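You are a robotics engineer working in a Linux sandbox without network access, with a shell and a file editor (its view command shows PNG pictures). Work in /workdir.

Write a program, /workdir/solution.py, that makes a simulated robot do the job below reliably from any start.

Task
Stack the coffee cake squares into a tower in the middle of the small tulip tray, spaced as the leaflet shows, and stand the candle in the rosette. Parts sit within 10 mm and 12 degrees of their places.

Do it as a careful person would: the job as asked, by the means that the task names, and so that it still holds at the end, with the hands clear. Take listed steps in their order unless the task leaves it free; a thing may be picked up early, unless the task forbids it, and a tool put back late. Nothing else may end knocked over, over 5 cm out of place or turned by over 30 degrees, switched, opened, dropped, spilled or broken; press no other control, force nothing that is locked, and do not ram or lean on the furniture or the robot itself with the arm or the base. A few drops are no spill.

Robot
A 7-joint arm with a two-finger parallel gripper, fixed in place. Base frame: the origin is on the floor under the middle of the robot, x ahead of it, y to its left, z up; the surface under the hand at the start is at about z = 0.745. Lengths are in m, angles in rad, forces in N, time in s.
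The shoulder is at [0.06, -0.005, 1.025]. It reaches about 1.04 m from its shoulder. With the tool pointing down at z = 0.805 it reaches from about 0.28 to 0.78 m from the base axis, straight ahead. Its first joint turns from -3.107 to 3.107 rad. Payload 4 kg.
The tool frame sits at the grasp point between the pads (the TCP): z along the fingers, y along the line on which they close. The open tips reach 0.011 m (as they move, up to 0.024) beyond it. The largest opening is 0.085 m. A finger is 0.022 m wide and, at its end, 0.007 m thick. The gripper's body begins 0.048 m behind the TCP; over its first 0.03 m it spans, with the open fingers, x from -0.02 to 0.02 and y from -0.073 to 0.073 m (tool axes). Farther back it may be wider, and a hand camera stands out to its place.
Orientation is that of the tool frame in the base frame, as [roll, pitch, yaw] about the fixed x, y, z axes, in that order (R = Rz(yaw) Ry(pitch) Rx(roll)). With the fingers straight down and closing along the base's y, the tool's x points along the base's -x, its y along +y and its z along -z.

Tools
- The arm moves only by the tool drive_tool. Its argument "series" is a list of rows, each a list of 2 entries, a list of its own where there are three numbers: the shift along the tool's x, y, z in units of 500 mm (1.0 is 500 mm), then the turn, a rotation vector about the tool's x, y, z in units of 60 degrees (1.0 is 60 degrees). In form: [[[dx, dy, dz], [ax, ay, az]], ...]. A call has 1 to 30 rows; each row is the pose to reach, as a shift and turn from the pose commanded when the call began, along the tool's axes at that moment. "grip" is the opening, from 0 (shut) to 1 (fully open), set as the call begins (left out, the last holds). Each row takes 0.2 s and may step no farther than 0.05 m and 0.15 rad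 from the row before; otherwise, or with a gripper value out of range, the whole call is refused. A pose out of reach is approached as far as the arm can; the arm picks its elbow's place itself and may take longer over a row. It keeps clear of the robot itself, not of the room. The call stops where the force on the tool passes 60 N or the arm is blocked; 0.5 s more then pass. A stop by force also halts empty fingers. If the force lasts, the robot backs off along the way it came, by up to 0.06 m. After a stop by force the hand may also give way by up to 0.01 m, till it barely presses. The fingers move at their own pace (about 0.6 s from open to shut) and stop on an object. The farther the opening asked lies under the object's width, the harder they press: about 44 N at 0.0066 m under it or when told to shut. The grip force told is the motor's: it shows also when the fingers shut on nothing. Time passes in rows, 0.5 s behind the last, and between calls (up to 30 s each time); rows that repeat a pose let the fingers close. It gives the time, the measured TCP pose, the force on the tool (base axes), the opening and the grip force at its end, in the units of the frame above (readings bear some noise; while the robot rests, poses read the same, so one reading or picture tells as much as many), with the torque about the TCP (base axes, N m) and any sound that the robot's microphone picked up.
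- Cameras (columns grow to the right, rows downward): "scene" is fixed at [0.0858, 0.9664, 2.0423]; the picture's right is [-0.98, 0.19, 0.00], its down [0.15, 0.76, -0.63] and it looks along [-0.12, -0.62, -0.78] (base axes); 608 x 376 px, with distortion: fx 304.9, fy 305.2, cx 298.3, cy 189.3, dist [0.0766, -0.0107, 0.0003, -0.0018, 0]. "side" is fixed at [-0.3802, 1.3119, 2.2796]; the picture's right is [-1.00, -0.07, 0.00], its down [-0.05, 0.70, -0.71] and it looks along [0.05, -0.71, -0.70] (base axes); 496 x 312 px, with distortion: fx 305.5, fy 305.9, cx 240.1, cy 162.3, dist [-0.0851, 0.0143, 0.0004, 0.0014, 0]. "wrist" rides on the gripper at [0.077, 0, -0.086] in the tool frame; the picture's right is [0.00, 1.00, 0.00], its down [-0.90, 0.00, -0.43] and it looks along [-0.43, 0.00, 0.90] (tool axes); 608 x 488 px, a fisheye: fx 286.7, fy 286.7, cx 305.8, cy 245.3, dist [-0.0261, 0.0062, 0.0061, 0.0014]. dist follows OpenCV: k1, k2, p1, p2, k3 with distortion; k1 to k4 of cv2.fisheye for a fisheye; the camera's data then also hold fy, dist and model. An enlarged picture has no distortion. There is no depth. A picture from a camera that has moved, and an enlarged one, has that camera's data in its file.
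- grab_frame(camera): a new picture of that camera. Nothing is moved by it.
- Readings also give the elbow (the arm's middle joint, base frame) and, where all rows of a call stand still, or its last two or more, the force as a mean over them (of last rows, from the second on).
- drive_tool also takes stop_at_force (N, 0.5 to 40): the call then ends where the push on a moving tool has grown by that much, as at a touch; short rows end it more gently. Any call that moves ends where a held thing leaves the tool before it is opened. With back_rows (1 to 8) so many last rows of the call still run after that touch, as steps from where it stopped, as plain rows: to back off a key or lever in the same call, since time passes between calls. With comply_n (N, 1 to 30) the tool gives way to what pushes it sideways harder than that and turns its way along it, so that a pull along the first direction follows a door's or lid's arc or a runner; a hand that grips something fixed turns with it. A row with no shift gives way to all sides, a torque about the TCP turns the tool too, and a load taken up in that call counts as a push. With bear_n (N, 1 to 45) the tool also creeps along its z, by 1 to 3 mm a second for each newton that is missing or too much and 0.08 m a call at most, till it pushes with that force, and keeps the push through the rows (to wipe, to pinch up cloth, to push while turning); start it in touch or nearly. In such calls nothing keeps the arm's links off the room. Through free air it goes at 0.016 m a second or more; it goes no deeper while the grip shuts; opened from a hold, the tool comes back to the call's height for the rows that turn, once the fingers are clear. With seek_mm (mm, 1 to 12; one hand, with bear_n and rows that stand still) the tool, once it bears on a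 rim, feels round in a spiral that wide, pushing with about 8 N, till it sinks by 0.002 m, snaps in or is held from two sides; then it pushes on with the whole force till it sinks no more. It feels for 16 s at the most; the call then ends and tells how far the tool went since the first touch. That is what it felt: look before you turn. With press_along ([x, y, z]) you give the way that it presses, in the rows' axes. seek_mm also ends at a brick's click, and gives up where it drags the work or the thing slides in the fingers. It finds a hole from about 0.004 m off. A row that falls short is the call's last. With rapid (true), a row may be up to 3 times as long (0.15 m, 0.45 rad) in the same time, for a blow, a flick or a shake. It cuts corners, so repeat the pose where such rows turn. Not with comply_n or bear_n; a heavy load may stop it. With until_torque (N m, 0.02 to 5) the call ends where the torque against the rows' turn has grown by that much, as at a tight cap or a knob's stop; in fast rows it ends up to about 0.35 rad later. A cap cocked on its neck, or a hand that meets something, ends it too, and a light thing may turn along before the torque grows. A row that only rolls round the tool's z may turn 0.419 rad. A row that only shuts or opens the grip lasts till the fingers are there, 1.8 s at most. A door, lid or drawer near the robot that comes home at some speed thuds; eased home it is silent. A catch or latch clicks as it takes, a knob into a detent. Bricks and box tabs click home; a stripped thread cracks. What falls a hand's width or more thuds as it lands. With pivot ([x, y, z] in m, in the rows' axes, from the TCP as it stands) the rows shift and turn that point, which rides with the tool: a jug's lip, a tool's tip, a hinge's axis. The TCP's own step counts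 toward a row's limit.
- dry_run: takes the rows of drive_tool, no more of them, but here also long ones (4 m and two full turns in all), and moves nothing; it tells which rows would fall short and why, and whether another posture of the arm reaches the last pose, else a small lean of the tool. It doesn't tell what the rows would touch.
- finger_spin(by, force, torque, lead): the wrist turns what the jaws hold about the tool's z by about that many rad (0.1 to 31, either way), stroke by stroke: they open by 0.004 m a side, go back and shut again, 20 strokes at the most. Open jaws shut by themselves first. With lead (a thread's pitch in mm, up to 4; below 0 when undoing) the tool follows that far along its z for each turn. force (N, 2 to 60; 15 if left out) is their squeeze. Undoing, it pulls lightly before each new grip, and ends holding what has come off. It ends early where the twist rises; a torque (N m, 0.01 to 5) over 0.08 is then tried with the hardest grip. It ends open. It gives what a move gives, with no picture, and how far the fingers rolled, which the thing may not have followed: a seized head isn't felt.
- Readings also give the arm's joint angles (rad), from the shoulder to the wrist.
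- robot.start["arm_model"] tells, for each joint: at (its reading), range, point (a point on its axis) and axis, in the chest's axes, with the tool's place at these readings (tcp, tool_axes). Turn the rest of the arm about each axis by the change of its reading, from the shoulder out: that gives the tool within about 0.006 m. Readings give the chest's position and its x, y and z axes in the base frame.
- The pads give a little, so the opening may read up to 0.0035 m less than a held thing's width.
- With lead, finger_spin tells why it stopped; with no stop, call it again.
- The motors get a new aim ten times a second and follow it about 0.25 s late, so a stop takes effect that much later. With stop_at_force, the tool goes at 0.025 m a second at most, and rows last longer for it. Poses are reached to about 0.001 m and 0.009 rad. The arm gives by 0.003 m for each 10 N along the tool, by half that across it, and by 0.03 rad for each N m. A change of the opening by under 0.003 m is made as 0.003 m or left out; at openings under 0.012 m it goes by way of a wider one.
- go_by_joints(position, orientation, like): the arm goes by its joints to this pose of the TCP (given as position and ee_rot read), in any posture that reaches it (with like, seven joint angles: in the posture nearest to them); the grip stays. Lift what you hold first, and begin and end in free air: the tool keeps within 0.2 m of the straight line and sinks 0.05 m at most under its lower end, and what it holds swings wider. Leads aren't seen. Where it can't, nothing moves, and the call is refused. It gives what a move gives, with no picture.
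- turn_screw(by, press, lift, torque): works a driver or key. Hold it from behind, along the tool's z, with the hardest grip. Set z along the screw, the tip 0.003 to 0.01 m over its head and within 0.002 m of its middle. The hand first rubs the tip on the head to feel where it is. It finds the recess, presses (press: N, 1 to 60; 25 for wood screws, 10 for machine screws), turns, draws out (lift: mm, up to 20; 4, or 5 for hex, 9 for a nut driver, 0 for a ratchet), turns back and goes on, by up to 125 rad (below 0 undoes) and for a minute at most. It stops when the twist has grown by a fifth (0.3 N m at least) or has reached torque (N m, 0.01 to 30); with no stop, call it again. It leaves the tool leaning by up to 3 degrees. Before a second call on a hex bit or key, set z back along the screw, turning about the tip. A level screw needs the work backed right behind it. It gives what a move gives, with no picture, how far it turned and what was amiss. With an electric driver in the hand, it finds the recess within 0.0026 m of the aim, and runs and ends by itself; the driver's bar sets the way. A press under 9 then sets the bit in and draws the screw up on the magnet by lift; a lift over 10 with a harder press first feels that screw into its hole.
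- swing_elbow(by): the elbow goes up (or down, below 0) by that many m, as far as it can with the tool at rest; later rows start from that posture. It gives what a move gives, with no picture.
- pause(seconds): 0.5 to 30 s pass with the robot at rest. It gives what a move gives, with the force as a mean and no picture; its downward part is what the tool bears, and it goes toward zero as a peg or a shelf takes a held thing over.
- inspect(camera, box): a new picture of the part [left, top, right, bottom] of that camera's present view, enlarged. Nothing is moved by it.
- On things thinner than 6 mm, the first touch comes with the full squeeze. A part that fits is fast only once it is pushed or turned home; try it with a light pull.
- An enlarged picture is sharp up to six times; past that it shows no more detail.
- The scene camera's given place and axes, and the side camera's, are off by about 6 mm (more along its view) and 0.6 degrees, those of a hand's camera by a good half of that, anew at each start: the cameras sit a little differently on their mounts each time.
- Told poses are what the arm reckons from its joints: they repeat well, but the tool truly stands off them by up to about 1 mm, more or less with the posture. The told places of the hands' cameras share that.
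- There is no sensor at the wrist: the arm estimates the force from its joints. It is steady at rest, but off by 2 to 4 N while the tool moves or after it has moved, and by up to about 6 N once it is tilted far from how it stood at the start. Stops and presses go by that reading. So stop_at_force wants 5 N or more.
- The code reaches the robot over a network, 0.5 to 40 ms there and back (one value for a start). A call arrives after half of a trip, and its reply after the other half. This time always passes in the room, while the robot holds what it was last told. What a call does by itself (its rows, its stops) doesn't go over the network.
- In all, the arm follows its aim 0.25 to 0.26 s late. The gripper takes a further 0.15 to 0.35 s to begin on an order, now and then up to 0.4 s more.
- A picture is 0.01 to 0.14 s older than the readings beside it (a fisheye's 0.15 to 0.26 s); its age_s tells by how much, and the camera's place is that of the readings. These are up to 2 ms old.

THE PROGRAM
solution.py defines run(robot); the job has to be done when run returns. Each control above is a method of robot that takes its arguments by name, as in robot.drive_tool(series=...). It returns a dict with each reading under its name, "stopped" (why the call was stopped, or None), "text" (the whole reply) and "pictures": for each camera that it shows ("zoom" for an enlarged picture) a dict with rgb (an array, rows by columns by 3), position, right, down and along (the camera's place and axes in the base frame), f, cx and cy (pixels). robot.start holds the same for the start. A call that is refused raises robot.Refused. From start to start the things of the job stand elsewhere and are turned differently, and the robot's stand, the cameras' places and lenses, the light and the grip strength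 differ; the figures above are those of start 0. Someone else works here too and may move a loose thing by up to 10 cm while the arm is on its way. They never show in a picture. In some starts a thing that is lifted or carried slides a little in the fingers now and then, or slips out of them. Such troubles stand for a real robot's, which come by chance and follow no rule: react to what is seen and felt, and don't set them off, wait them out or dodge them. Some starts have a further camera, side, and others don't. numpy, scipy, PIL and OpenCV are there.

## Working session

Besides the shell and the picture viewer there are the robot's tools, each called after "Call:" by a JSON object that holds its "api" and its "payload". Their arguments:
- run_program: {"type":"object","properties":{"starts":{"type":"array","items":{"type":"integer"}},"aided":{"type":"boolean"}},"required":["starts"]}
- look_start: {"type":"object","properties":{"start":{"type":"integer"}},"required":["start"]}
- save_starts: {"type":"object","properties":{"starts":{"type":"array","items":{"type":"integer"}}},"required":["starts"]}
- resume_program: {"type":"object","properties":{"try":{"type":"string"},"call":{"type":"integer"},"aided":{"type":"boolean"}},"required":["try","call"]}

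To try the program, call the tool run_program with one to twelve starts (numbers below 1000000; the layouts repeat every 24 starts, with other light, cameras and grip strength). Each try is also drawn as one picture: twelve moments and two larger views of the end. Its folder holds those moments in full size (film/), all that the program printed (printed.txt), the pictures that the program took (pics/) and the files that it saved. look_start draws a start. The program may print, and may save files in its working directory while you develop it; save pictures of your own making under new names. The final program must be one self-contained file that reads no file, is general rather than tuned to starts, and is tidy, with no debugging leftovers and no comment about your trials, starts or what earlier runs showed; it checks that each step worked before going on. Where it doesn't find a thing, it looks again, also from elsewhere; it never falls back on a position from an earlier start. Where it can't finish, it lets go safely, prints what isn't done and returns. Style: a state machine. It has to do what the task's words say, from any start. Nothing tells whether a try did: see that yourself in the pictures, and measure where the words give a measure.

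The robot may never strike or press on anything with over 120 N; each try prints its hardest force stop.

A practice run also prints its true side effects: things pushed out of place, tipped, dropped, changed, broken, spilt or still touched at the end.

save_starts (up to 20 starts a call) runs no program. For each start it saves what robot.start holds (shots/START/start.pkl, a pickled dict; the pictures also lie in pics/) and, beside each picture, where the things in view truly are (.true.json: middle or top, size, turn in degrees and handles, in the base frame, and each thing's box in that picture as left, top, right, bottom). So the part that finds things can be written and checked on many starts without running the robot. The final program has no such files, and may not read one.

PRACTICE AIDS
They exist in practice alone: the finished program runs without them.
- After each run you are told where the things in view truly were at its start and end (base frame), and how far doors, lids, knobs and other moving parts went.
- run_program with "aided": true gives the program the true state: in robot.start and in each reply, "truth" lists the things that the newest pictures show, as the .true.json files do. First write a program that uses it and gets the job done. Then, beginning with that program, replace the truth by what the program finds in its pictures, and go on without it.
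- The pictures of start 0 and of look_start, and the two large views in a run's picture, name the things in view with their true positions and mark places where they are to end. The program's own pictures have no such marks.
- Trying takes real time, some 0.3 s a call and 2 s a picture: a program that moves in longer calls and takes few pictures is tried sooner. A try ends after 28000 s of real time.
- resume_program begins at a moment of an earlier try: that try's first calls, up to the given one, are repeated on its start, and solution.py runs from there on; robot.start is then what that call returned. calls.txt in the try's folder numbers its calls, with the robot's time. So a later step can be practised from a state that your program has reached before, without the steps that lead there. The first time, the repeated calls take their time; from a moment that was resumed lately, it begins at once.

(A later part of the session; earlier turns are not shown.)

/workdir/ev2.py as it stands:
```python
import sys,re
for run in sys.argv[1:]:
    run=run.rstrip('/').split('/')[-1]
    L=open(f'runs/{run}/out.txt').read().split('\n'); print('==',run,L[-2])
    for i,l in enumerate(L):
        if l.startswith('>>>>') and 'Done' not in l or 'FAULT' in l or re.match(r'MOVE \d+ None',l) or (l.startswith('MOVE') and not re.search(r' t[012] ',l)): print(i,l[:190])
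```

Call:
{"api": "run_program", "payload": {"starts": [21,3000,3001,3002], "aided": true}}

```text
start 21: the program ran to its end; ended at 633 s after 468 calls; force stops 0; side effects: none; picture: runs/035_start21/film.png
truly, at the start (base frame, m): small tulip tray middle [0.58, -0.017, 0.761], turned -90.0 degrees; chocolate-topped cake square middle [0.655, -0.234, 0.773], turned -88.0 degrees; white-iced cake square middle [0.495, -0.316, 0.773], turned -94.0 degrees; white-iced cake square middle [0.655, 0.214, 0.773], turned -91.0 degrees; white-iced cake square middle [0.495, -0.234, 0.773], turned -83.0 degrees; chocolate-topped cake square middle [0.575, -0.316, 0.773], turned -84.0 degrees; chocolate-topped cake square middle [0.735, -0.234, 0.773], turned -85.0 degrees; white-iced cake square middle [0.495, 0.214, 0.773], turned -91.0 degrees; chocolate-topped cake square middle [0.575, 0.296, 0.773], turned -90.0 degrees; chocolate-topped cake square middle [0.655, -0.316, 0.773], turned -88.0 degrees; coffee-iced cake square middle [0.575, 0.214, 0.773], turned -96.0 degrees; coffee-iced cake square middle [0.495, 0.296, 0.773], turned -89.0 degrees; coffee-iced cake square middle [0.735, 0.296, 0.773], turned -93.0 degrees; coffee-iced cake square middle [0.575, -0.234, 0.773], turned -85.0 degrees; rosette cake square middle [0.655, 0.296, 0.78], turned -96.0 degrees; birthday candle middle [0.735, -0.316, 0.798], turned -90.0 degrees
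truly, at the end (base frame, m): small tulip tray middle [0.58, -0.017, 0.761], turned -90.0 degrees; chocolate-topped cake square middle [0.515, -0.081, 0.767], turned 0.0 degrees; white-iced cake square middle [0.642, -0.018, 0.767], turned -90.0 degrees; white-iced cake square middle [0.579, -0.084, 0.767], turned -90.0 degrees; white-iced cake square middle [0.514, -0.015, 0.767], turned -90.0 degrees; chocolate-topped cake square middle [0.643, -0.082, 0.767], turned -90.0 degrees; chocolate-topped cake square middle [0.514, 0.048, 0.767], turned -180.0 degrees; white-iced cake square middle [0.579, 0.049, 0.767], turned -90.0 degrees; chocolate-topped cake square middle [0.579, -0.017, 0.767], turned -91.0 degrees; chocolate-topped cake square middle [0.642, 0.047, 0.767], turned -91.0 degrees; coffee-iced cake square middle [0.61, -0.049, 0.803], turned -90.0 degrees; coffee-iced cake square middle [0.546, -0.048, 0.803], turned -90.0 degrees; coffee-iced cake square middle [0.546, 0.015, 0.803], turned 0.0 degrees; coffee-iced cake square middle [0.612, 0.013, 0.803], turned 90.0 degrees; rosette cake square middle [0.579, -0.017, 0.846], turned -90.0 degrees; birthday candle middle [0.578, -0.02, 0.896], turned 92.0 degrees
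Done: the tower stands and the candle is in the rosette.

start 3000: the program ran to its end; ended at 1134 s after 821 calls; force stops 0; side effects: none; picture: runs/035_start3000/film.png
truly, at the start (base frame, m): small tulip tray middle [0.587, -0.058, 0.761], turned -89.0 degrees; chocolate-topped cake square middle [0.655, -0.284, 0.773], turned -88.0 degrees; white-iced cake square middle [0.495, -0.366, 0.773], turned -94.0 degrees; white-iced cake square middle [0.655, 0.164, 0.773], turned -91.0 degrees; white-iced cake square middle [0.495, -0.284, 0.773], turned -83.0 degrees; chocolate-topped cake square middle [0.575, -0.366, 0.773], turned -84.0 degrees; chocolate-topped cake square middle [0.735, -0.284, 0.773], turned -85.0 degrees; white-iced cake square middle [0.495, 0.164, 0.773], turned -91.0 degrees; chocolate-topped cake square middle [0.575, 0.246, 0.773], turned -90.0 degrees; chocolate-topped cake square middle [0.655, -0.366, 0.773], turned -88.0 degrees; coffee-iced cake square middle [0.575, 0.164, 0.773], turned -96.0 degrees; coffee-iced cake square middle [0.495, 0.246, 0.773], turned -89.0 degrees; coffee-iced cake square middle [0.735, 0.246, 0.773], turned -93.0 degrees; coffee-iced cake square middle [0.575, -0.284, 0.773], turned -85.0 degrees; rosette cake square middle [0.655, 0.246, 0.78], turned -96.0 degrees; birthday candle middle [0.735, -0.366, 0.798], turned -90.0 degrees
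truly, at the end (base frame, m): small tulip tray middle [0.587, -0.057, 0.761], turned -89.0 degrees; chocolate-topped cake square middle [0.65, -0.119, 0.767], turned -89.0 degrees; white-iced cake square middle [0.65, -0.054, 0.767], turned -177.0 degrees; white-iced cake square middle [0.588, -0.124, 0.767], turned -89.0 degrees; white-iced cake square middle [0.521, -0.057, 0.767], turned -179.0 degrees; chocolate-topped cake square middle [0.523, -0.122, 0.767], turned -89.0 degrees; chocolate-topped cake square middle [0.65, 0.006, 0.767], turned -180.0 degrees; white-iced cake square middle [0.584, 0.007, 0.767], turned -89.0 degrees; chocolate-topped cake square middle [0.586, -0.058, 0.767], turned -89.0 degrees; chocolate-topped cake square middle [0.521, 0.006, 0.767], turned 91.0 degrees; coffee-iced cake square middle [0.555, -0.089, 0.803], turned -89.0 degrees; coffee-iced cake square middle [0.619, -0.09, 0.803], turned -91.0 degrees; coffee-iced cake square middle [0.554, -0.024, 0.803], turned 91.0 degrees; coffee-iced cake square middle [0.619, -0.025, 0.803], turned -179.0 degrees; rosette cake square middle [0.587, -0.058, 0.846], turned -89.0 degrees; birthday candle middle [0.59, -0.056, 0.896], turned 51.0 degrees
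carry: the chocolate square slipped out of the fingers
lower: the chocolate square slipped out of the fingers
check: the chocolate square is not where it was expected
carry: the chocolate square slipped out of the fingers
lower: the white square slipped out of the fingers
approach: the coffee square is not where it was expected
carry: the coffee square slipped out of the fingers
Done: the tower stands and the candle is in the rosette.

start 3001: the program crashed; ended at 1920 s after 1624 calls; force stops 0; side effects: none; picture: runs/035_start3001/film.png
truly, at the start (base frame, m): small tulip tray middle [0.59, -0.061, 0.761], turned -94.0 degrees; chocolate-topped cake square middle [0.65, -0.288, 0.773], turned -86.0 degrees; white-iced cake square middle [0.493, -0.374, 0.773], turned -92.0 degrees; white-iced cake square middle [0.655, 0.164, 0.773], turned -91.0 degrees; white-iced cake square middle [0.49, -0.292, 0.773], turned -82.0 degrees; chocolate-topped cake square middle [0.573, -0.372, 0.773], turned -83.0 degrees; chocolate-topped cake square middle [0.73, -0.286, 0.773], turned -84.0 degrees; white-iced cake square middle [0.495, 0.164, 0.773], turned -91.0 degrees; chocolate-topped cake square middle [0.575, 0.246, 0.773], turned -90.0 degrees; chocolate-topped cake square middle [0.653, -0.37, 0.773], turned -86.0 degrees; coffee-iced cake square middle [0.575, 0.164, 0.773], turned -96.0 degrees; coffee-iced cake square middle [0.495, 0.246, 0.773], turned -89.0 degrees; coffee-iced cake square middle [0.735, 0.246, 0.773], turned -93.0 degrees; coffee-iced cake square middle [0.57, -0.29, 0.773], turned -83.0 degrees; rosette cake square middle [0.655, 0.246, 0.78], turned -96.0 degrees; birthday candle middle [0.733, -0.368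, 0.798], turned -88.0 degrees
truly, at the end (base frame, m): small tulip tray middle [0.59, -0.061, 0.761], turned -94.0 degrees; chocolate-topped cake square middle [0.53, 0.01, 0.767], turned -95.0 degrees; white-iced cake square middle [0.583, -0.128, 0.767], turned -92.0 degrees; white-iced cake square middle [0.594, 0.005, 0.767], turned -94.0 degrees; white-iced cake square middle [0.524, -0.053, 0.767], turned -94.0 degrees; chocolate-topped cake square middle [0.658, -0.001, 0.767], turned -95.0 degrees; chocolate-topped cake square middle [0.647, -0.132, 0.767], turned -4.0 degrees; white-iced cake square middle [0.655, -0.065, 0.767], turned 85.0 degrees; chocolate-topped cake square middle [0.589, -0.06, 0.767], turned -94.0 degrees; chocolate-topped cake square middle [0.519, -0.12, 0.767], turned -4.0 degrees; coffee-iced cake square middle [0.559, -0.026, 0.803], turned -95.0 degrees; coffee-iced cake square middle [0.614, 0.057, 0.778], turned -94.0 degrees; coffee-iced cake square middle [0.556, -0.09, 0.803], turned 176.0 degrees; coffee-iced cake square middle [0.618, -0.095, 0.803], turned 86.0 degrees; rosette cake square middle [0.655, 0.246, 0.78], turned -96.0 degrees; birthday candle middle [0.732, -0.368, 0.798], turned -89.0 degrees
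carry: the chocolate square slipped out of the fingers
carry: the chocolate square slipped out of the fingers
carry: the coffee square slipped out of the fingers
carry: the coffee square slipped out of the fingers
Traceback (most recent call last):
  File "solution.py", line 1640, in run
    try: _run(_R)
         ~~~~^^^^
  File "solution.py", line 1549, in run
    Job(robot).run()
    ~~~~~~~~~~~~~~^^
  File "solution.py", line 1220, in run
    state = state()
  File "solution.py", line 1588, in f
    r = g(s, *a, **k)
  File "solution.py", line 1500, in release
    self.arm.wait_for_fingers()
    ~~~~~~~~~~~~~~~~~~~~~~~~~^^
  File "solution.py", line 1588, in f
    r = g(s, *a, **k)
  File "solution.py", line 1123, in wait_for_fingers
    self.call(self.robot.pause, seconds=0.5)
    ~~~~~~~~~^^^^^^^^^^^^^^^^^^^^^^^^^^^^^^^
  File "solution.py", line 1062, in call
    self.read(control(**arguments))
              ~~~~~~~^^^^^^^^^^^^^
  File "solution.py", line 1569, in f
    if s.n > 1600: raise SystemError('debug call limit')
                   ^^^^^^^^^^^^^^^^^^^^^^^^^^^^^^^^^^^^^
SystemError: debug call limit

start 3002: the program ran to its end; ended at 1103 s after 765 calls; force stops 0; side effects: none; picture: runs/035_start3002/film.png
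truly, at the start (base frame, m): small tulip tray middle [0.594, -0.061, 0.761], turned -94.0 degrees; chocolate-topped cake square middle [0.652, -0.29, 0.773], turned -89.0 degrees; white-iced cake square middle [0.491, -0.369, 0.773], turned -95.0 degrees; white-iced cake square middle [0.655, 0.164, 0.773], turned -91.0 degrees; white-iced cake square middle [0.492, -0.287, 0.773], turned -84.0 degrees; chocolate-topped cake square middle [0.571, -0.371, 0.773], turned -85.0 degrees; chocolate-topped cake square middle [0.732, -0.291, 0.773], turned -86.0 degrees; white-iced cake square middle [0.495, 0.164, 0.773], turned -91.0 degrees; chocolate-topped cake square middle [0.575, 0.246, 0.773], turned -90.0 degrees; chocolate-topped cake square middle [0.651, -0.372, 0.773], turned -88.0 degrees; coffee-iced cake square middle [0.575, 0.164, 0.773], turned -96.0 degrees; coffee-iced cake square middle [0.495, 0.246, 0.773], turned -89.0 degrees; coffee-iced cake square middle [0.735, 0.246, 0.773], turned -93.0 degrees; coffee-iced cake square middle [0.572, -0.289, 0.773], turned -86.0 degrees; rosette cake square middle [0.655, 0.246, 0.78], turned -96.0 degrees; birthday candle middle [0.731, -0.373, 0.798], turned -91.0 degrees
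truly, at the end (base frame, m): small tulip tray middle [0.594, -0.061, 0.761], turned -94.0 degrees; chocolate-topped cake square middle [0.533, 0.008, 0.767], turned -4.0 degrees; white-iced cake square middle [0.588, -0.126, 0.767], turned 176.0 degrees; white-iced cake square middle [0.596, 0.005, 0.767], turned -94.0 degrees; white-iced cake square middle [0.527, -0.054, 0.767], turned 176.0 degrees; chocolate-topped cake square middle [0.66, 0.0, 0.767], turned -94.0 degrees; chocolate-topped cake square middle [0.651, -0.129, 0.767], turned -94.0 degrees; white-iced cake square middle [0.659, -0.063, 0.767], turned 176.0 degrees; chocolate-topped cake square middle [0.593, -0.06, 0.767], turned -94.0 degrees; chocolate-topped cake square middle [0.523, -0.12, 0.767], turned -94.0 degrees; coffee-iced cake square middle [0.563, -0.026, 0.803], turned -94.0 degrees; coffee-iced cake square middle [0.559, -0.089, 0.803], turned 87.0 degrees; coffee-iced cake square middle [0.625, -0.093, 0.803], turned 176.0 degrees; coffee-iced cake square middle [0.626, -0.03, 0.803], turned -94.0 degrees; rosette cake square middle [0.592, -0.061, 0.846], turned -93.0 degrees; birthday candle middle [0.594, -0.059, 0.896], turned 122.0 degrees
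carry: the chocolate square slipped out of the fingers
carry: the chocolate square slipped out of the fingers
approach: the chocolate square is not where it was expected
carry: the chocolate square slipped out of the fingers
carry: the white square slipped out of the fingers
check: the white square is not where it was expected
grip: the coffee square slipped out of the fingers
lower: the coffee square slipped out of the fingers
approach: the arm did not reach its pose
Done: the tower stands and the candle is in the rosette.
```

```bash
cd /workdir; python ev2.py runs/035_start300* | cut -c1-200 | head -110
```

```text
== 035_start3000 calls 791 time 1134.3 real 1017
30 FAULT drop at [0.5855, -0.0573, 0.8577]
34 >>>> carry: the chocolate square slipped out of the fingers
101 FAULT drop at [0.6477, -0.0605, 0.8597]
107 >>>> lower: the chocolate square slipped out of the fingers
136 MOVE 4 None ('choco [645 -60 772] y21 t90 err [ 1.2 -0.  -0.6] y20 (true tilt 90)', 'grasp', [0.02, 0.0, 0.3], 0.054, 'drop', [-2.36, 0.0, -0.77], np.float64(3.74))
151 >>>> check: the chocolate square is not where it was expected
167 FAULT drop at [0.5216, 0.0052, 0.8581]
171 >>>> carry: the chocolate square slipped out of the fingers
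245 FAULT drop at [0.6551, -0.0575, 0.8582]
255 >>>> lower: the white square slipped out of the fingers
267 MOVE 7 7 ('white [659 -51 772] y-17 t90 err [ 0.2 -2.  -1. ] y-10 (true tilt 90)', 'grasp', [-1.69, 0.0, 0.85], 0.062, 'drop', [-1.56, 0.0, -0.72], np.float64(2.41))
319 >>>> approach: the coffee square is not where it was expected
393 FAULT drop at [0.6273, 0.0949, 0.8831]
397 >>>> carry: the coffee square slipped out of the fingers
412 MOVE 3 None ('coffe [618 -27 802] y-1 t0 err [-0.6 -1.2 -0.6] y-1 (true tilt 0)', 'grasp', [-1.58, 0.0, 0.0], 0.062, 'drop', [-0.79, -0.0, 0.0], np.float64(0.05))
427 MOVE 3 None ('coffe [635  45 768] y6 t0 err [ 0.5  0.  -0.3] y-0 (true tilt 2)', 'grasp', [1.67, -0.0, -0.3], 0.062, 'drop', [0.79, 0.0, -0.3], np.float64(0.69))
561 MOVE 14 14 ('candl [ 736 -367  811] y9 t3 err [ 1.6 -0.7  1.1] y9 (true tilt 0)', 'grasp', [-3.14, 0.0, -0.42], 0.034, 'drop', [-0.68, -0.0, -0.38], np.float64(0.2))
== 035_start3001 
87 FAULT drop at [0.518, -0.1183, 0.8556]
91 >>>> carry: the chocolate square slipped out of the fingers
129 FAULT drop at [0.6693, -0.1755, 0.8588]
133 >>>> carry: the chocolate square slipped out of the fingers
146 MOVE 4 4 ('choco [ 667 -182  774] y-37 t18 err [ 1.2  0.1 -2.3] y1 (true tilt 22)', 'grasp', [0.9, -0.31, 0.0], 0.062, 'drop', [-0.08, -0.0, -0.05], np.float64(0.47))
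277 FAULT drop at [0.5964, 0.03, 0.8934]
281 >>>> carry: the coffee square slipped out of the fingers
332 MOVE 12 None ('coffe [625 -31 804] y-5 t0 err [ 1.8 -0.3  1.4] y0 (true tilt 0)', 'grasp', [-0.08, 0.0, -0.0], 0.062, 'drop', [-0.79, 0.0, 0.01], np.float64(0.0))
357 FAULT drop at [0.5904, -0.157, 0.8933]
361 >>>> carry: the coffee square slipped out of the fingers
377 MOVE 4 None ('coffe [ 630 -180  779] y39 t65 err [ 1.1  0.4 -0.6] y-8 (true tilt 66)', 'grasp', [-2.46, 0.06, -0.1], 0.062, 'drop', [-0.0, -0.0, 0.54], np.float64(0.72))
428 MOVE 12 12 ('coffe [ 644 -372  778] y3 t29 err [-3.8  0.3  5.4] y-0 (true tilt 0)', 'grasp', [0.04, -0.0, 0.1], 0.062, 'drop', [1.49, -0.0, 0.6], np.float64(0.66))
431 MOVE 12 12 ('coffe [ 648 -372  780] y5 t30 err [-0.3 -0.1  7.2] y2 (true tilt 0)', 'grasp', [0.08, 0.0, 0.1], 0.062, 'drop', [1.49, -0.0, 0.62], np.float64(0.69))
469 MOVE 10 None ('coffe [620 -94 804] y-5 t1 err [0.9 0.5 0.9] y0 (true tilt 0)', 'grasp', [-0.08, 0.0, 0.0], 0.062, 'drop', [-0.79, 0.0, 0.01], np.float64(0.0))
503 MOVE 12 None ('coffe [624 -32 804] y-4 t0 err [ 1.2 -0.1  0.9] y-0 (true tilt 0)', 'grasp', [-0.08, 0.0, 0.0], 0.062, 'drop', [-0.79, 0.0, 0.0], np.float64(0.0))
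539 MOVE 10 None ('coffe [619 -95 804] y-5 t0 err [ 1.2 -0.4  1.1] y0 (true tilt 0)', 'grasp', [-0.08, -0.0, -0.0], 0.062, 'drop', [-0.79, 0.0, 0.01], np.float64(0.01))
574 MOVE 12 None ('coffe [623 -32 804] y-5 t1 err [ 1.  -0.3  1.5] y0 (true tilt 0)', 'grasp', [-0.09, 0.01, 0.0], 0.062, 'drop', [-0.79, 0.0, 0.0], np.float64(0.01))
607 MOVE 10 None ('coffe [619 -96 804] y-5 t1 err [1.3 0.3 1.3] y0 (true tilt 0)', 'grasp', [-0.09, 0.0, -0.0], 0.062, 'drop', [-0.79, 0.0, 0.01], np.float64(0.01))
642 MOVE 12 None ('coffe [624 -31 804] y-5 t0 err [1.1 0.4 1.1] y-1 (true tilt 0)', 'grasp', [-0.08, 0.0, 0.0], 0.062, 'drop', [-0.79, 0.0, 0.01], np.float64(0.0))
679 MOVE 10 None ('coffe [619 -95 804] y-5 t0 err [ 1.5 -0.3  0.9] y0 (true tilt 0)', 'grasp', [-0.08, 0.0, 0.0], 0.062, 'drop', [-0.79, 0.0, 0.0], np.float64(0.01))
715 MOVE 12 None ('coffe [625 -32 804] y-4 t0 err [1.7 0.3 1.3] y1 (true tilt 0)', 'grasp', [-0.08, -0.0, -0.0], 0.062, 'drop', [-0.79, 0.0, 0.01], np.float64(0.0))
749 MOVE 10 None ('coffe [618 -95 804] y-5 t1 err [1.4 0.2 0.9] y-0 (true tilt 0)', 'grasp', [-0.09, -0.0, 0.0], 0.062, 'drop', [-0.79, 0.0, 0.01], np.float64(0.01))
784 MOVE 12 None ('coffe [625 -31 804] y-5 t0 err [1.1 0.9 1. ] y0 (true tilt 0)', 'grasp', [-0.09, 0.01, 0.0], 0.062, 'drop', [-0.79, 0.0, -0.0], np.float64(0.01))
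819 MOVE 10 None ('coffe [620 -95 804] y-5 t0 err [1.7 0.3 1.2] y0 (true tilt 0)', 'grasp', [-0.09, -0.0, 0.0], 0.062, 'drop', [-0.79, 0.0, 0.01], np.float64(0.0))
852 MOVE 12 None ('coffe [624 -32 804] y-5 t0 err [ 1.2 -0.   1.5] y-1 (true tilt 0)', 'grasp', [-0.08, 0.01, 0.0], 0.062, 'drop', [-0.79, 0.0, 0.01], np.float64(0.0))
885 MOVE 10 None ('coffe [619 -96 804] y-5 t0 err [1.5 0.3 1.1] y0 (true tilt 0)', 'grasp', [-0.09, 0.0, -0.0], 0.062, 'drop', [-0.79, 0.0, 0.0], np.float64(0.01))
920 MOVE 12 None ('coffe [624 -31 804] y-5 t0 err [ 1.  -0.   1.2] y-0 (true tilt 0)', 'grasp', [-0.09, 0.0, 0.0], 0.062, 'drop', [-0.79, 0.0, 0.01], np.float64(0.0))
953 MOVE 10 None ('coffe [620 -95 804] y-4 t0 err [1.5 0.3 1.1] y-0 (true tilt 0)', 'grasp', [-0.08, 0.0, 0.0], 0.062, 'drop', [-0.79, 0.0, 0.01], np.float64(0.01))
987 MOVE 12 None ('coffe [623 -31 804] y-5 t1 err [1.4 0.2 1.1] y-0 (true tilt 0)', 'grasp', [-0.09, 0.01, -0.0], 0.062, 'drop', [-0.79, 0.0, 0.01], np.float64(0.0))
1022 MOVE 10 None ('coffe [619 -96 804] y-5 t0 err [1.1 0.3 1.2] y0 (true tilt 0)', 'grasp', [-0.08, -0.0, 0.0], 0.062, 'drop', [-0.79, 0.0, -0.0], np.float64(0.01))
1058 MOVE 12 None ('coffe [625 -31 804] y-5 t0 err [ 1.6 -0.2  0.8] y0 (true tilt 0)', 'grasp', [-0.08, 0.0, 0.0], 0.062, 'drop', [-0.79, 0.0, 0.0], np.float64(0.0))
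== 035_start3002 calls 735 time 1102.8 real 982
30 FAULT drop at [0.5912, -0.0585, 0.8556]
34 >>>> carry: the chocolate square slipped out of the fingers
65 FAULT drop at [0.5321, 0.0084, 0.8552]
69 >>>> carry: the chocolate square slipped out of the fingers
118 >>>> approach: the chocolate square is not where it was expected
154 FAULT drop at [0.6471, -0.1268, 0.8559]
158 >>>> carry: the chocolate square slipped out of the fingers
169 MOVE 4 4 ('choco [ 676 -127  771] y-3 t17 err [-0.2  1.1 -1.7] y1 (true tilt 17)', 'grasp', [-0.06, -0.01, 0.1], 0.062, 'drop', [-0.07, -0.0, -0.2], np.float64(0.07))
214 FAULT drop at [0.5881, -0.1247, 0.8561]
218 >>>> carry: the white square slipped out of the fingers
231 MOVE 6 None ('white [ 568 -126  772] y-3 t90 err [ 0.9  1.  -0.8] y0 (true tilt 90)', 'grasp', [-0.05, 0.0, 0.2], 0.062, 'drop', [-2.36, 0.0, -0.87], np.float64(1.58))
246 >>>> check: the white square is not where it was expected
348 >>>> grip: the coffee square slipped out of the fingers
399 FAULT drop at [0.6372, -0.0322, 0.8924]
405 >>>> lower: the coffee square slipped out of the fingers
422 MOVE 12 None ('coffe [755 -72 763] y5 t180', 'grasp', [0.08, -0.0, 0.42], 0.062, 'drop', [1.57, 0.0, -0.9], np.float64(1.76))
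437 MOVE 12 12 ('coffe [493 255 780] y0 t104 err [-1.4  4.6  1.1] y2 (true tilt 90)', 'grasp', [-1.59, -0.01, -0.7], 0.062, 'drop', [1.51, 0.0, 1.11], np.float64(2.12))
448 >>>> approach: the arm did not reach its pose
453 MOVE 12 12 ('coffe [493 253 778] y8 t90 err [-1.2  2.6 -0.6] y10 (true tilt 90)', 'grasp', [-1.58, 0.0, -0.42], 0.062, 'drop', [1.51, 0.0, 1.15], np.float64(1.64))
```

```bash
cd /workdir; sed -n 274,356p runs/035_start3001/out.txt | grep -v "fingers True\|     tray c" | cut -c1-170; echo ......; sed -n 400,470p runs/035_start3001/out.txt | grep -v "fingers True\|     tray c" | cut -c1-170
```

```text
     seen coffe [497 247 774] y1 t1 err [1.6 0.6 0.9] y-0 (true tilt 0) c0.92 s0.95 n56
[375 510s] grip
[381 517s] carry
FAULT drop at [0.5964, 0.03, 0.8934]
     !! call 382 drive_tool the held thing left the tool [] 0.0449 0.1 [0.4, -0.5, -3.0]
     last evidence c0.37 s0.57 n45
>>>> carry: the coffee square slipped out of the fingers
[386 532s] search [596.4  30.  893.3]
   tray tray [590 -61 745] y-5 t0 err [-0.2  0.3  0.4] y-1 (true tilt 0)
      coffe [559 -27 802] y-5 t0 err [-0.3 -1.  -0.9] y0 (true tilt 0)
      white [523 -54 766] y-4 t0 err [-0.8 -0.6 -1. ] y-0 (true tilt 0)
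      choco [589 -61 765] y-3 t0 err [ 0.  -1.  -1.9] y1 (true tilt 0)
      white [655 -65 767] y-5 t0 err [ 0.4 -0.4 -0.5] y-0 (true tilt 0)
      choco [530  11 765] y-6 t0 err [-0.5  0.9 -2.2] y-1 (true tilt 0)
      choco [658  -2 765] y-4 t0 err [ 0.5  0.  -1.7] y0 (true tilt 0)
      white [594   5 766] y-5 t0 err [ 0.2  0.2 -0.9] y-1 (true tilt 0)
      choco [ 648 -130  766] y-4 t0 err [ 0.9 -1.  -1.5] y-0 (true tilt 0)
      white [ 583 -128  766] y-5 t0 err [-0.5 -0.6 -1.5] y0 (true tilt 0)
      choco [ 519 -121  765] y-4 t0 err [-0.4 -1.3 -2. ] y-0 (true tilt 0)
      coffe [615  58 777] y-5 t88 err [ 1.4  0.9 -1.2] y-1 (true tilt 90)
   missing {}
MOVE 10 10 ('coffe [ 570 -291  773] y7 t0 err [ 0.  -0.6 -0.3] y-0 (true tilt 0)', 'grasp', [0.11, 0.0, 0.0], 0.062, 'drop', [-0.08, 0.0, -0.0], np.float64(0.02))
[395 550s] approach
     seen coffe [ 571 -290  773] y7 t0 err [ 1.2  0.  -0.1] y0 (true tilt 0) c0.88 s1.00 n56
     seen coffe [ 571 -290  773] y7 t1 err [1.1 0.  0.2] y-0 (true tilt 0) c0.95 s1.00 n56
     seen coffe [ 571 -290  773] y7 t1 err [1.2 0.1 0.2] y-0 (true tilt 0) c0.94 s0.95 n56
[403 564s] grip
[410 572s] carry
[412 575s] lower
     held coffe [625 -31 863] y-5 t1 err [ 1.  -0.2  1.1] y-0 (true tilt 1) in hand [-0.2 -0.3 20.1] c0.94 s0.99 n46 0.0439 1.9
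     held coffe [624 -31 811] y-4 t0 err [ 0.8 -0.1  1. ] y1 (true tilt 1) in hand [-0.1 -0.5 20.1] c0.92 s0.98 n45 0.0439 1.7
[416 580s] release
[421 585s] check
     seen coffe [625 -31 804] y-5 t0 err [ 1.8 -0.3  1.4] y0 (true tilt 0) c0.90 s0.95 n56 misfit 0.10
MOVE 11 11 ('coffe [736 247 772] y-3 t0 err [ 1.1  0.7 -0.5] y-0 (true tilt 0)', 'grasp', [-0.05, 0.0, 0.2], 0.062, 'drop', [-1.65, 0.0, 0.2], np.float64(0.17))
[422 585s] approach
     seen coffe [736 246 774] y-3 t0 err [0.9 0.3 0.9] y-0 (true tilt 0) c0.69 s0.98 n56
     seen coffe [736 246 774] y-4 t0 err [0.6 0.4 0.7] y-1 (true tilt 0) c0.80 s1.00 n56
     seen coffe [736 246 773] y-3 t1 err [ 0.8 -0.   0.5] y0 (true tilt 0) c0.82 s0.88 n56
[429 593s] grip
[435 600s] carry
[437 605s] lower
     held coffe [554 -91 866] y-5 t1 err [-2.4 -2.1  3.7] y-0 (true tilt 1) in hand [ 2.4  1.7 17.6] c0.72 s0.84 n49 0.0439 2.3
     held coffe [557 -88 808] y-4 t1 err [ 0.1 -0.3  1.4] y-0 (true tilt 2) in hand [-0.1  0.1 20.1] c0.91 s0.97 n44 0.0439 2.1
[442 610s] release
[447 616s] check
     seen coffe [556 -90 804] y-5 t0 err [-0.4 -1.   1.2] y-1 (true tilt 0) c0.81 s0.96 n56 misfit 0.08
MOVE 12 None ('coffe [625 -31 804] y-5 t0 err [ 1.8 -0.3  1.4] y0 (true tilt 0)', 'grasp', [-0.08, 0.0, -0.0], 0.062, 'drop', [-0.79, 0.0, 0.01], np.float64(0.0))
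[448 616s] approach
     seen coffe [625 -31 805] y-5 t0 err [ 1.6 -0.4  1.7] y0 (true tilt 0) c0.90 s1.00 n56
     seen coffe [625 -31 804] y-5 t1 err [ 1.8 -0.5  1.3] y0 (true tilt 0) c0.94 s1.00 n56
     seen coffe [625 -31 804] y-5 t1 err [ 1.6 -0.3  1. ] y0 (true tilt 0) c0.95 s0.99 n56
[455 626s] grip
     !! call 461 drive_tool stopped in row 1: the held thing left the tool; the commande [] 0.0453 1.2 [-0.7, -1.0, -2.7]
[465 636s] carry
[466 640s] lower
     held coffe [ 492 -374  831] y45 t1 err [ 0.5 -0.6  0.3] y-0 (true tilt 1) in hand [-1.4 -0.1 20.4] c0.83 s1.00 n44 0.0453 0.6
     held coffe [ 492 -374  780] y45 t0 err [ 0.8 -0.4  0.4] y-0 (true tilt 2) in hand [-1.1 -0.1 20.4] c0.81 s0.99 n44 0.0453 1.9
[471 645s] release
[476 650s] check
     seen coffe [ 492 -374  773] y-45 t1 err [ 0.9  0.2 -0. ] y0 (true tilt 0) c0.91 s0.95 n56
MOVE 12 12 ('coffe [ 492 -374  773] y-45 t1 err [ 0.9  0.2 -0. ] y0 (true tilt 0)', 'grasp', [-0.78, -0.0, -0.0], 0.062, 'drop', [-0.08, 0.0, 0.01], np.float64(0.01))
[477 650s] approach
     seen coffe [ 492 -374  773] y-45 t1 err [ 1.  -0.1  0.2] y0 (true tilt 0) c0.87 s1.00 n56
     seen coffe [ 492 -375  774] y-45 t1 err [ 1.2 -0.5  0.9] y0 (true tilt 0) c0.88 s0.94 n56
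     seen coffe [ 492 -374  774] y-45 t1 err [1.  0.2 1.2] y0 (true tilt 0) c0.84 s0.98 n56
[485 658s] grip
......
[546 753s] carry
[548 758s] lower
     held choco [ 649 -131  827] y-4 t0 err [ 0.8 -0.4  0.6] y0 (true tilt 1) in hand [ 0.2 -0.1 20.5] c0.95 s0.97 n37 0.0439 1.9
     held choco [ 648 -131  778] y-5 t0 err [ 0.9 -0.2  3.8] y-1 (true tilt 0) in hand [ 0.2 -0.4 17.3] c0.83 s0.78 n36 0.0439 1.2
     !! call 552 drive_tool stopped in row 3: the held thing left the tool; the commande [] 0.0444 2.3 [-1.3, 1.1, 0.2]
[556 766s] release
[562 772s] check
     seen choco [ 648 -131  767] y-4 t0 err [ 1.4 -0.2  0.3] y0 (true tilt 0) c0.89 s0.98 n48 misfit 0.15
[563 772s] search [589.8 -60.9 744.9]
   tray tray [590 -61 745] y-4 t0 err [-0.2  0.   0.4] y-0 (true tilt 0)
      coffe [559 -26 803] y-5 t0 err [ 0.2  0.1 -0.4] y-0 (true tilt 0)
      coffe [556 -90 802] y-5 t0 err [ 0.  -0.1 -0.7] y0 (true tilt 0)
      coffe [615  59 777] y-5 t89 err [ 1.2  1.5 -0.8] y-1 (true tilt 90)
      white [524 -53 766] y-5 t0 err [-0.4  0.4 -1.1] y-1 (true tilt 0)
      white [656 -65 766] y-5 t0 err [ 0.9  0.1 -1.1] y0 (true tilt 0)
      choco [ 648 -132  766] y-4 t0 err [ 1.  -0.6 -1.3] y-0 (true tilt 0)
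      white [594   6 766] y-4 t0 err [ 0.3  1.  -0.6] y0 (true tilt 0)
      choco [589 -60 765] y-4 t0 err [-0.1  0.2 -1.9] y-0 (true tilt 0)
      choco [530  11 766] y-5 t0 err [-0.2  1.3 -0.8] y-0 (true tilt 0)
      white [ 583 -128  765] y-2 t0 err [ 0.3 -0.1 -1.5] y0 (true tilt 0)
      choco [658  -1 766] y-4 t0 err [ 0.5  0.9 -1. ] y-0 (true tilt 0)
      choco [ 519 -121  765] y-4 t0 err [-0.4 -0.6 -1.7] y-0 (true tilt 0)
   missing {}
MOVE 12 12 ('coffe [ 644 -372  778] y3 t29 err [-3.8  0.3  5.4] y-0 (true tilt 0)', 'grasp', [0.04, -0.0, 0.1], 0.062, 'drop', [1.49, -0.0, 0.6], np.float64(0.66))
[573 792s] approach
     seen coffe [ 648 -372  780] y5 t30 err [-0.3 -0.1  7.2] y2 (true tilt 0) c0.89 s0.94 n48
MOVE 12 12 ('coffe [ 648 -372  780] y5 t30 err [-0.3 -0.1  7.2] y2 (true tilt 0)', 'grasp', [0.08, 0.0, 0.1], 0.062, 'drop', [1.49, -0.0, 0.62], np.float64(0.69))
[578 801s] approach
     seen coffe [ 648 -372  781] y5 t31 err [ 0.4 -0.   8.2] y2 (true tilt 0) c0.69 s0.90 n48
     seen coffe [ 650 -373  782] y4 t30 err [ 1.9 -0.8  9.4] y1 (true tilt 0) c0.57 s0.75 n32
     seen coffe [ 652 -374  782] y3 t30 err [ 4.3 -2.1  9.1] y0 (true tilt 0) c0.61 s0.67 n32
[585 807s] grip
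[592 815s] carry
[593 819s] lower
     held coffe [621 -96 863] y-4 t0 err [-0.4 -1.9 10. ] y-1 (true tilt 31) in hand [ 1.6  0.1 20.9] c0.57 s0.92 n24 0.0449 0.9
     !! call 595 drive_tool stopped in row 3: the held thing left the tool; the commande [] 0.0449 1.3 [-0.6, -1.4, -2.2]
     held coffe [621 -94 812] y-4 t1 err [-0.8 -3.3  3.4] y-1 (true tilt 19) in hand [ 2.8  0.1 21.8] c0.86 s1.00 n24 0.0449 1.8
[601 828s] release
[606 833s] check
     seen coffe [622 -90 802] y-4 t0 err [ 0.5 -1.1 -1.4] y-0 (true tilt 0) c0.37 s1.00 n32 misfit 0.62
MOVE 12 12 ('coffe [622 -90 802] y-4 t0 err [ 0.5 -1.1 -1.4] y-0 (true tilt 0)', 'grasp', [-0.08, -0.0, 0.0], 0.062, 'drop', [-0.08, 0.0, -0.0], np.float64(0.01))
[607 833s] approach
     seen coffe [623 -89 804] y-4 t0 err [ 1.2 -0.2  0.6] y-0 (true tilt 0) c0.92 s0.99 n56 misfit 0.73
     seen coffe [623 -89 804] y-4 t1 err [ 1.5 -0.1  1.2] y-0 (true tilt 0) c0.95 s1.00 n56 misfit 0.76
     seen coffe [623 -89 804] y-4 t1 err [ 1.4 -0.4  1. ] y-0 (true tilt 0) c0.95 s1.00 n56 misfit 0.73
[614 843s] grip
[620 850s] carry
[622 852s] lower
     held coffe [619 -95 862] y-4 t0 err [1.1 0.  0.5] y1 (true tilt 1) in hand [-0.7 -0.4 21.6] c0.95 s0.99 n43 0.0449 1.3
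     held coffe [620 -96 812] y-5 t0 err [1.7 0.3 1.1] y0 (true tilt 2) in hand [-0.4 -0.3 21. ] c0.94 s0.99 n43 0.0449 1.6
[627 857s] release
[632 863s] check
     seen coffe [620 -94 804] y-5 t1 err [0.9 0.5 0.9] y0 (true tilt 0) c0.90 s1.00 n56 misfit 0.12
MOVE 10 None ('coffe [620 -94 804] y-5 t1 err [0.9 0.5 0.9] y0 (true tilt 0)', 'grasp', [-0.08, 0.0, 0.0], 0.062, 'drop', [-0.79, 0.0, 0.01], np.float64(0.0))
```

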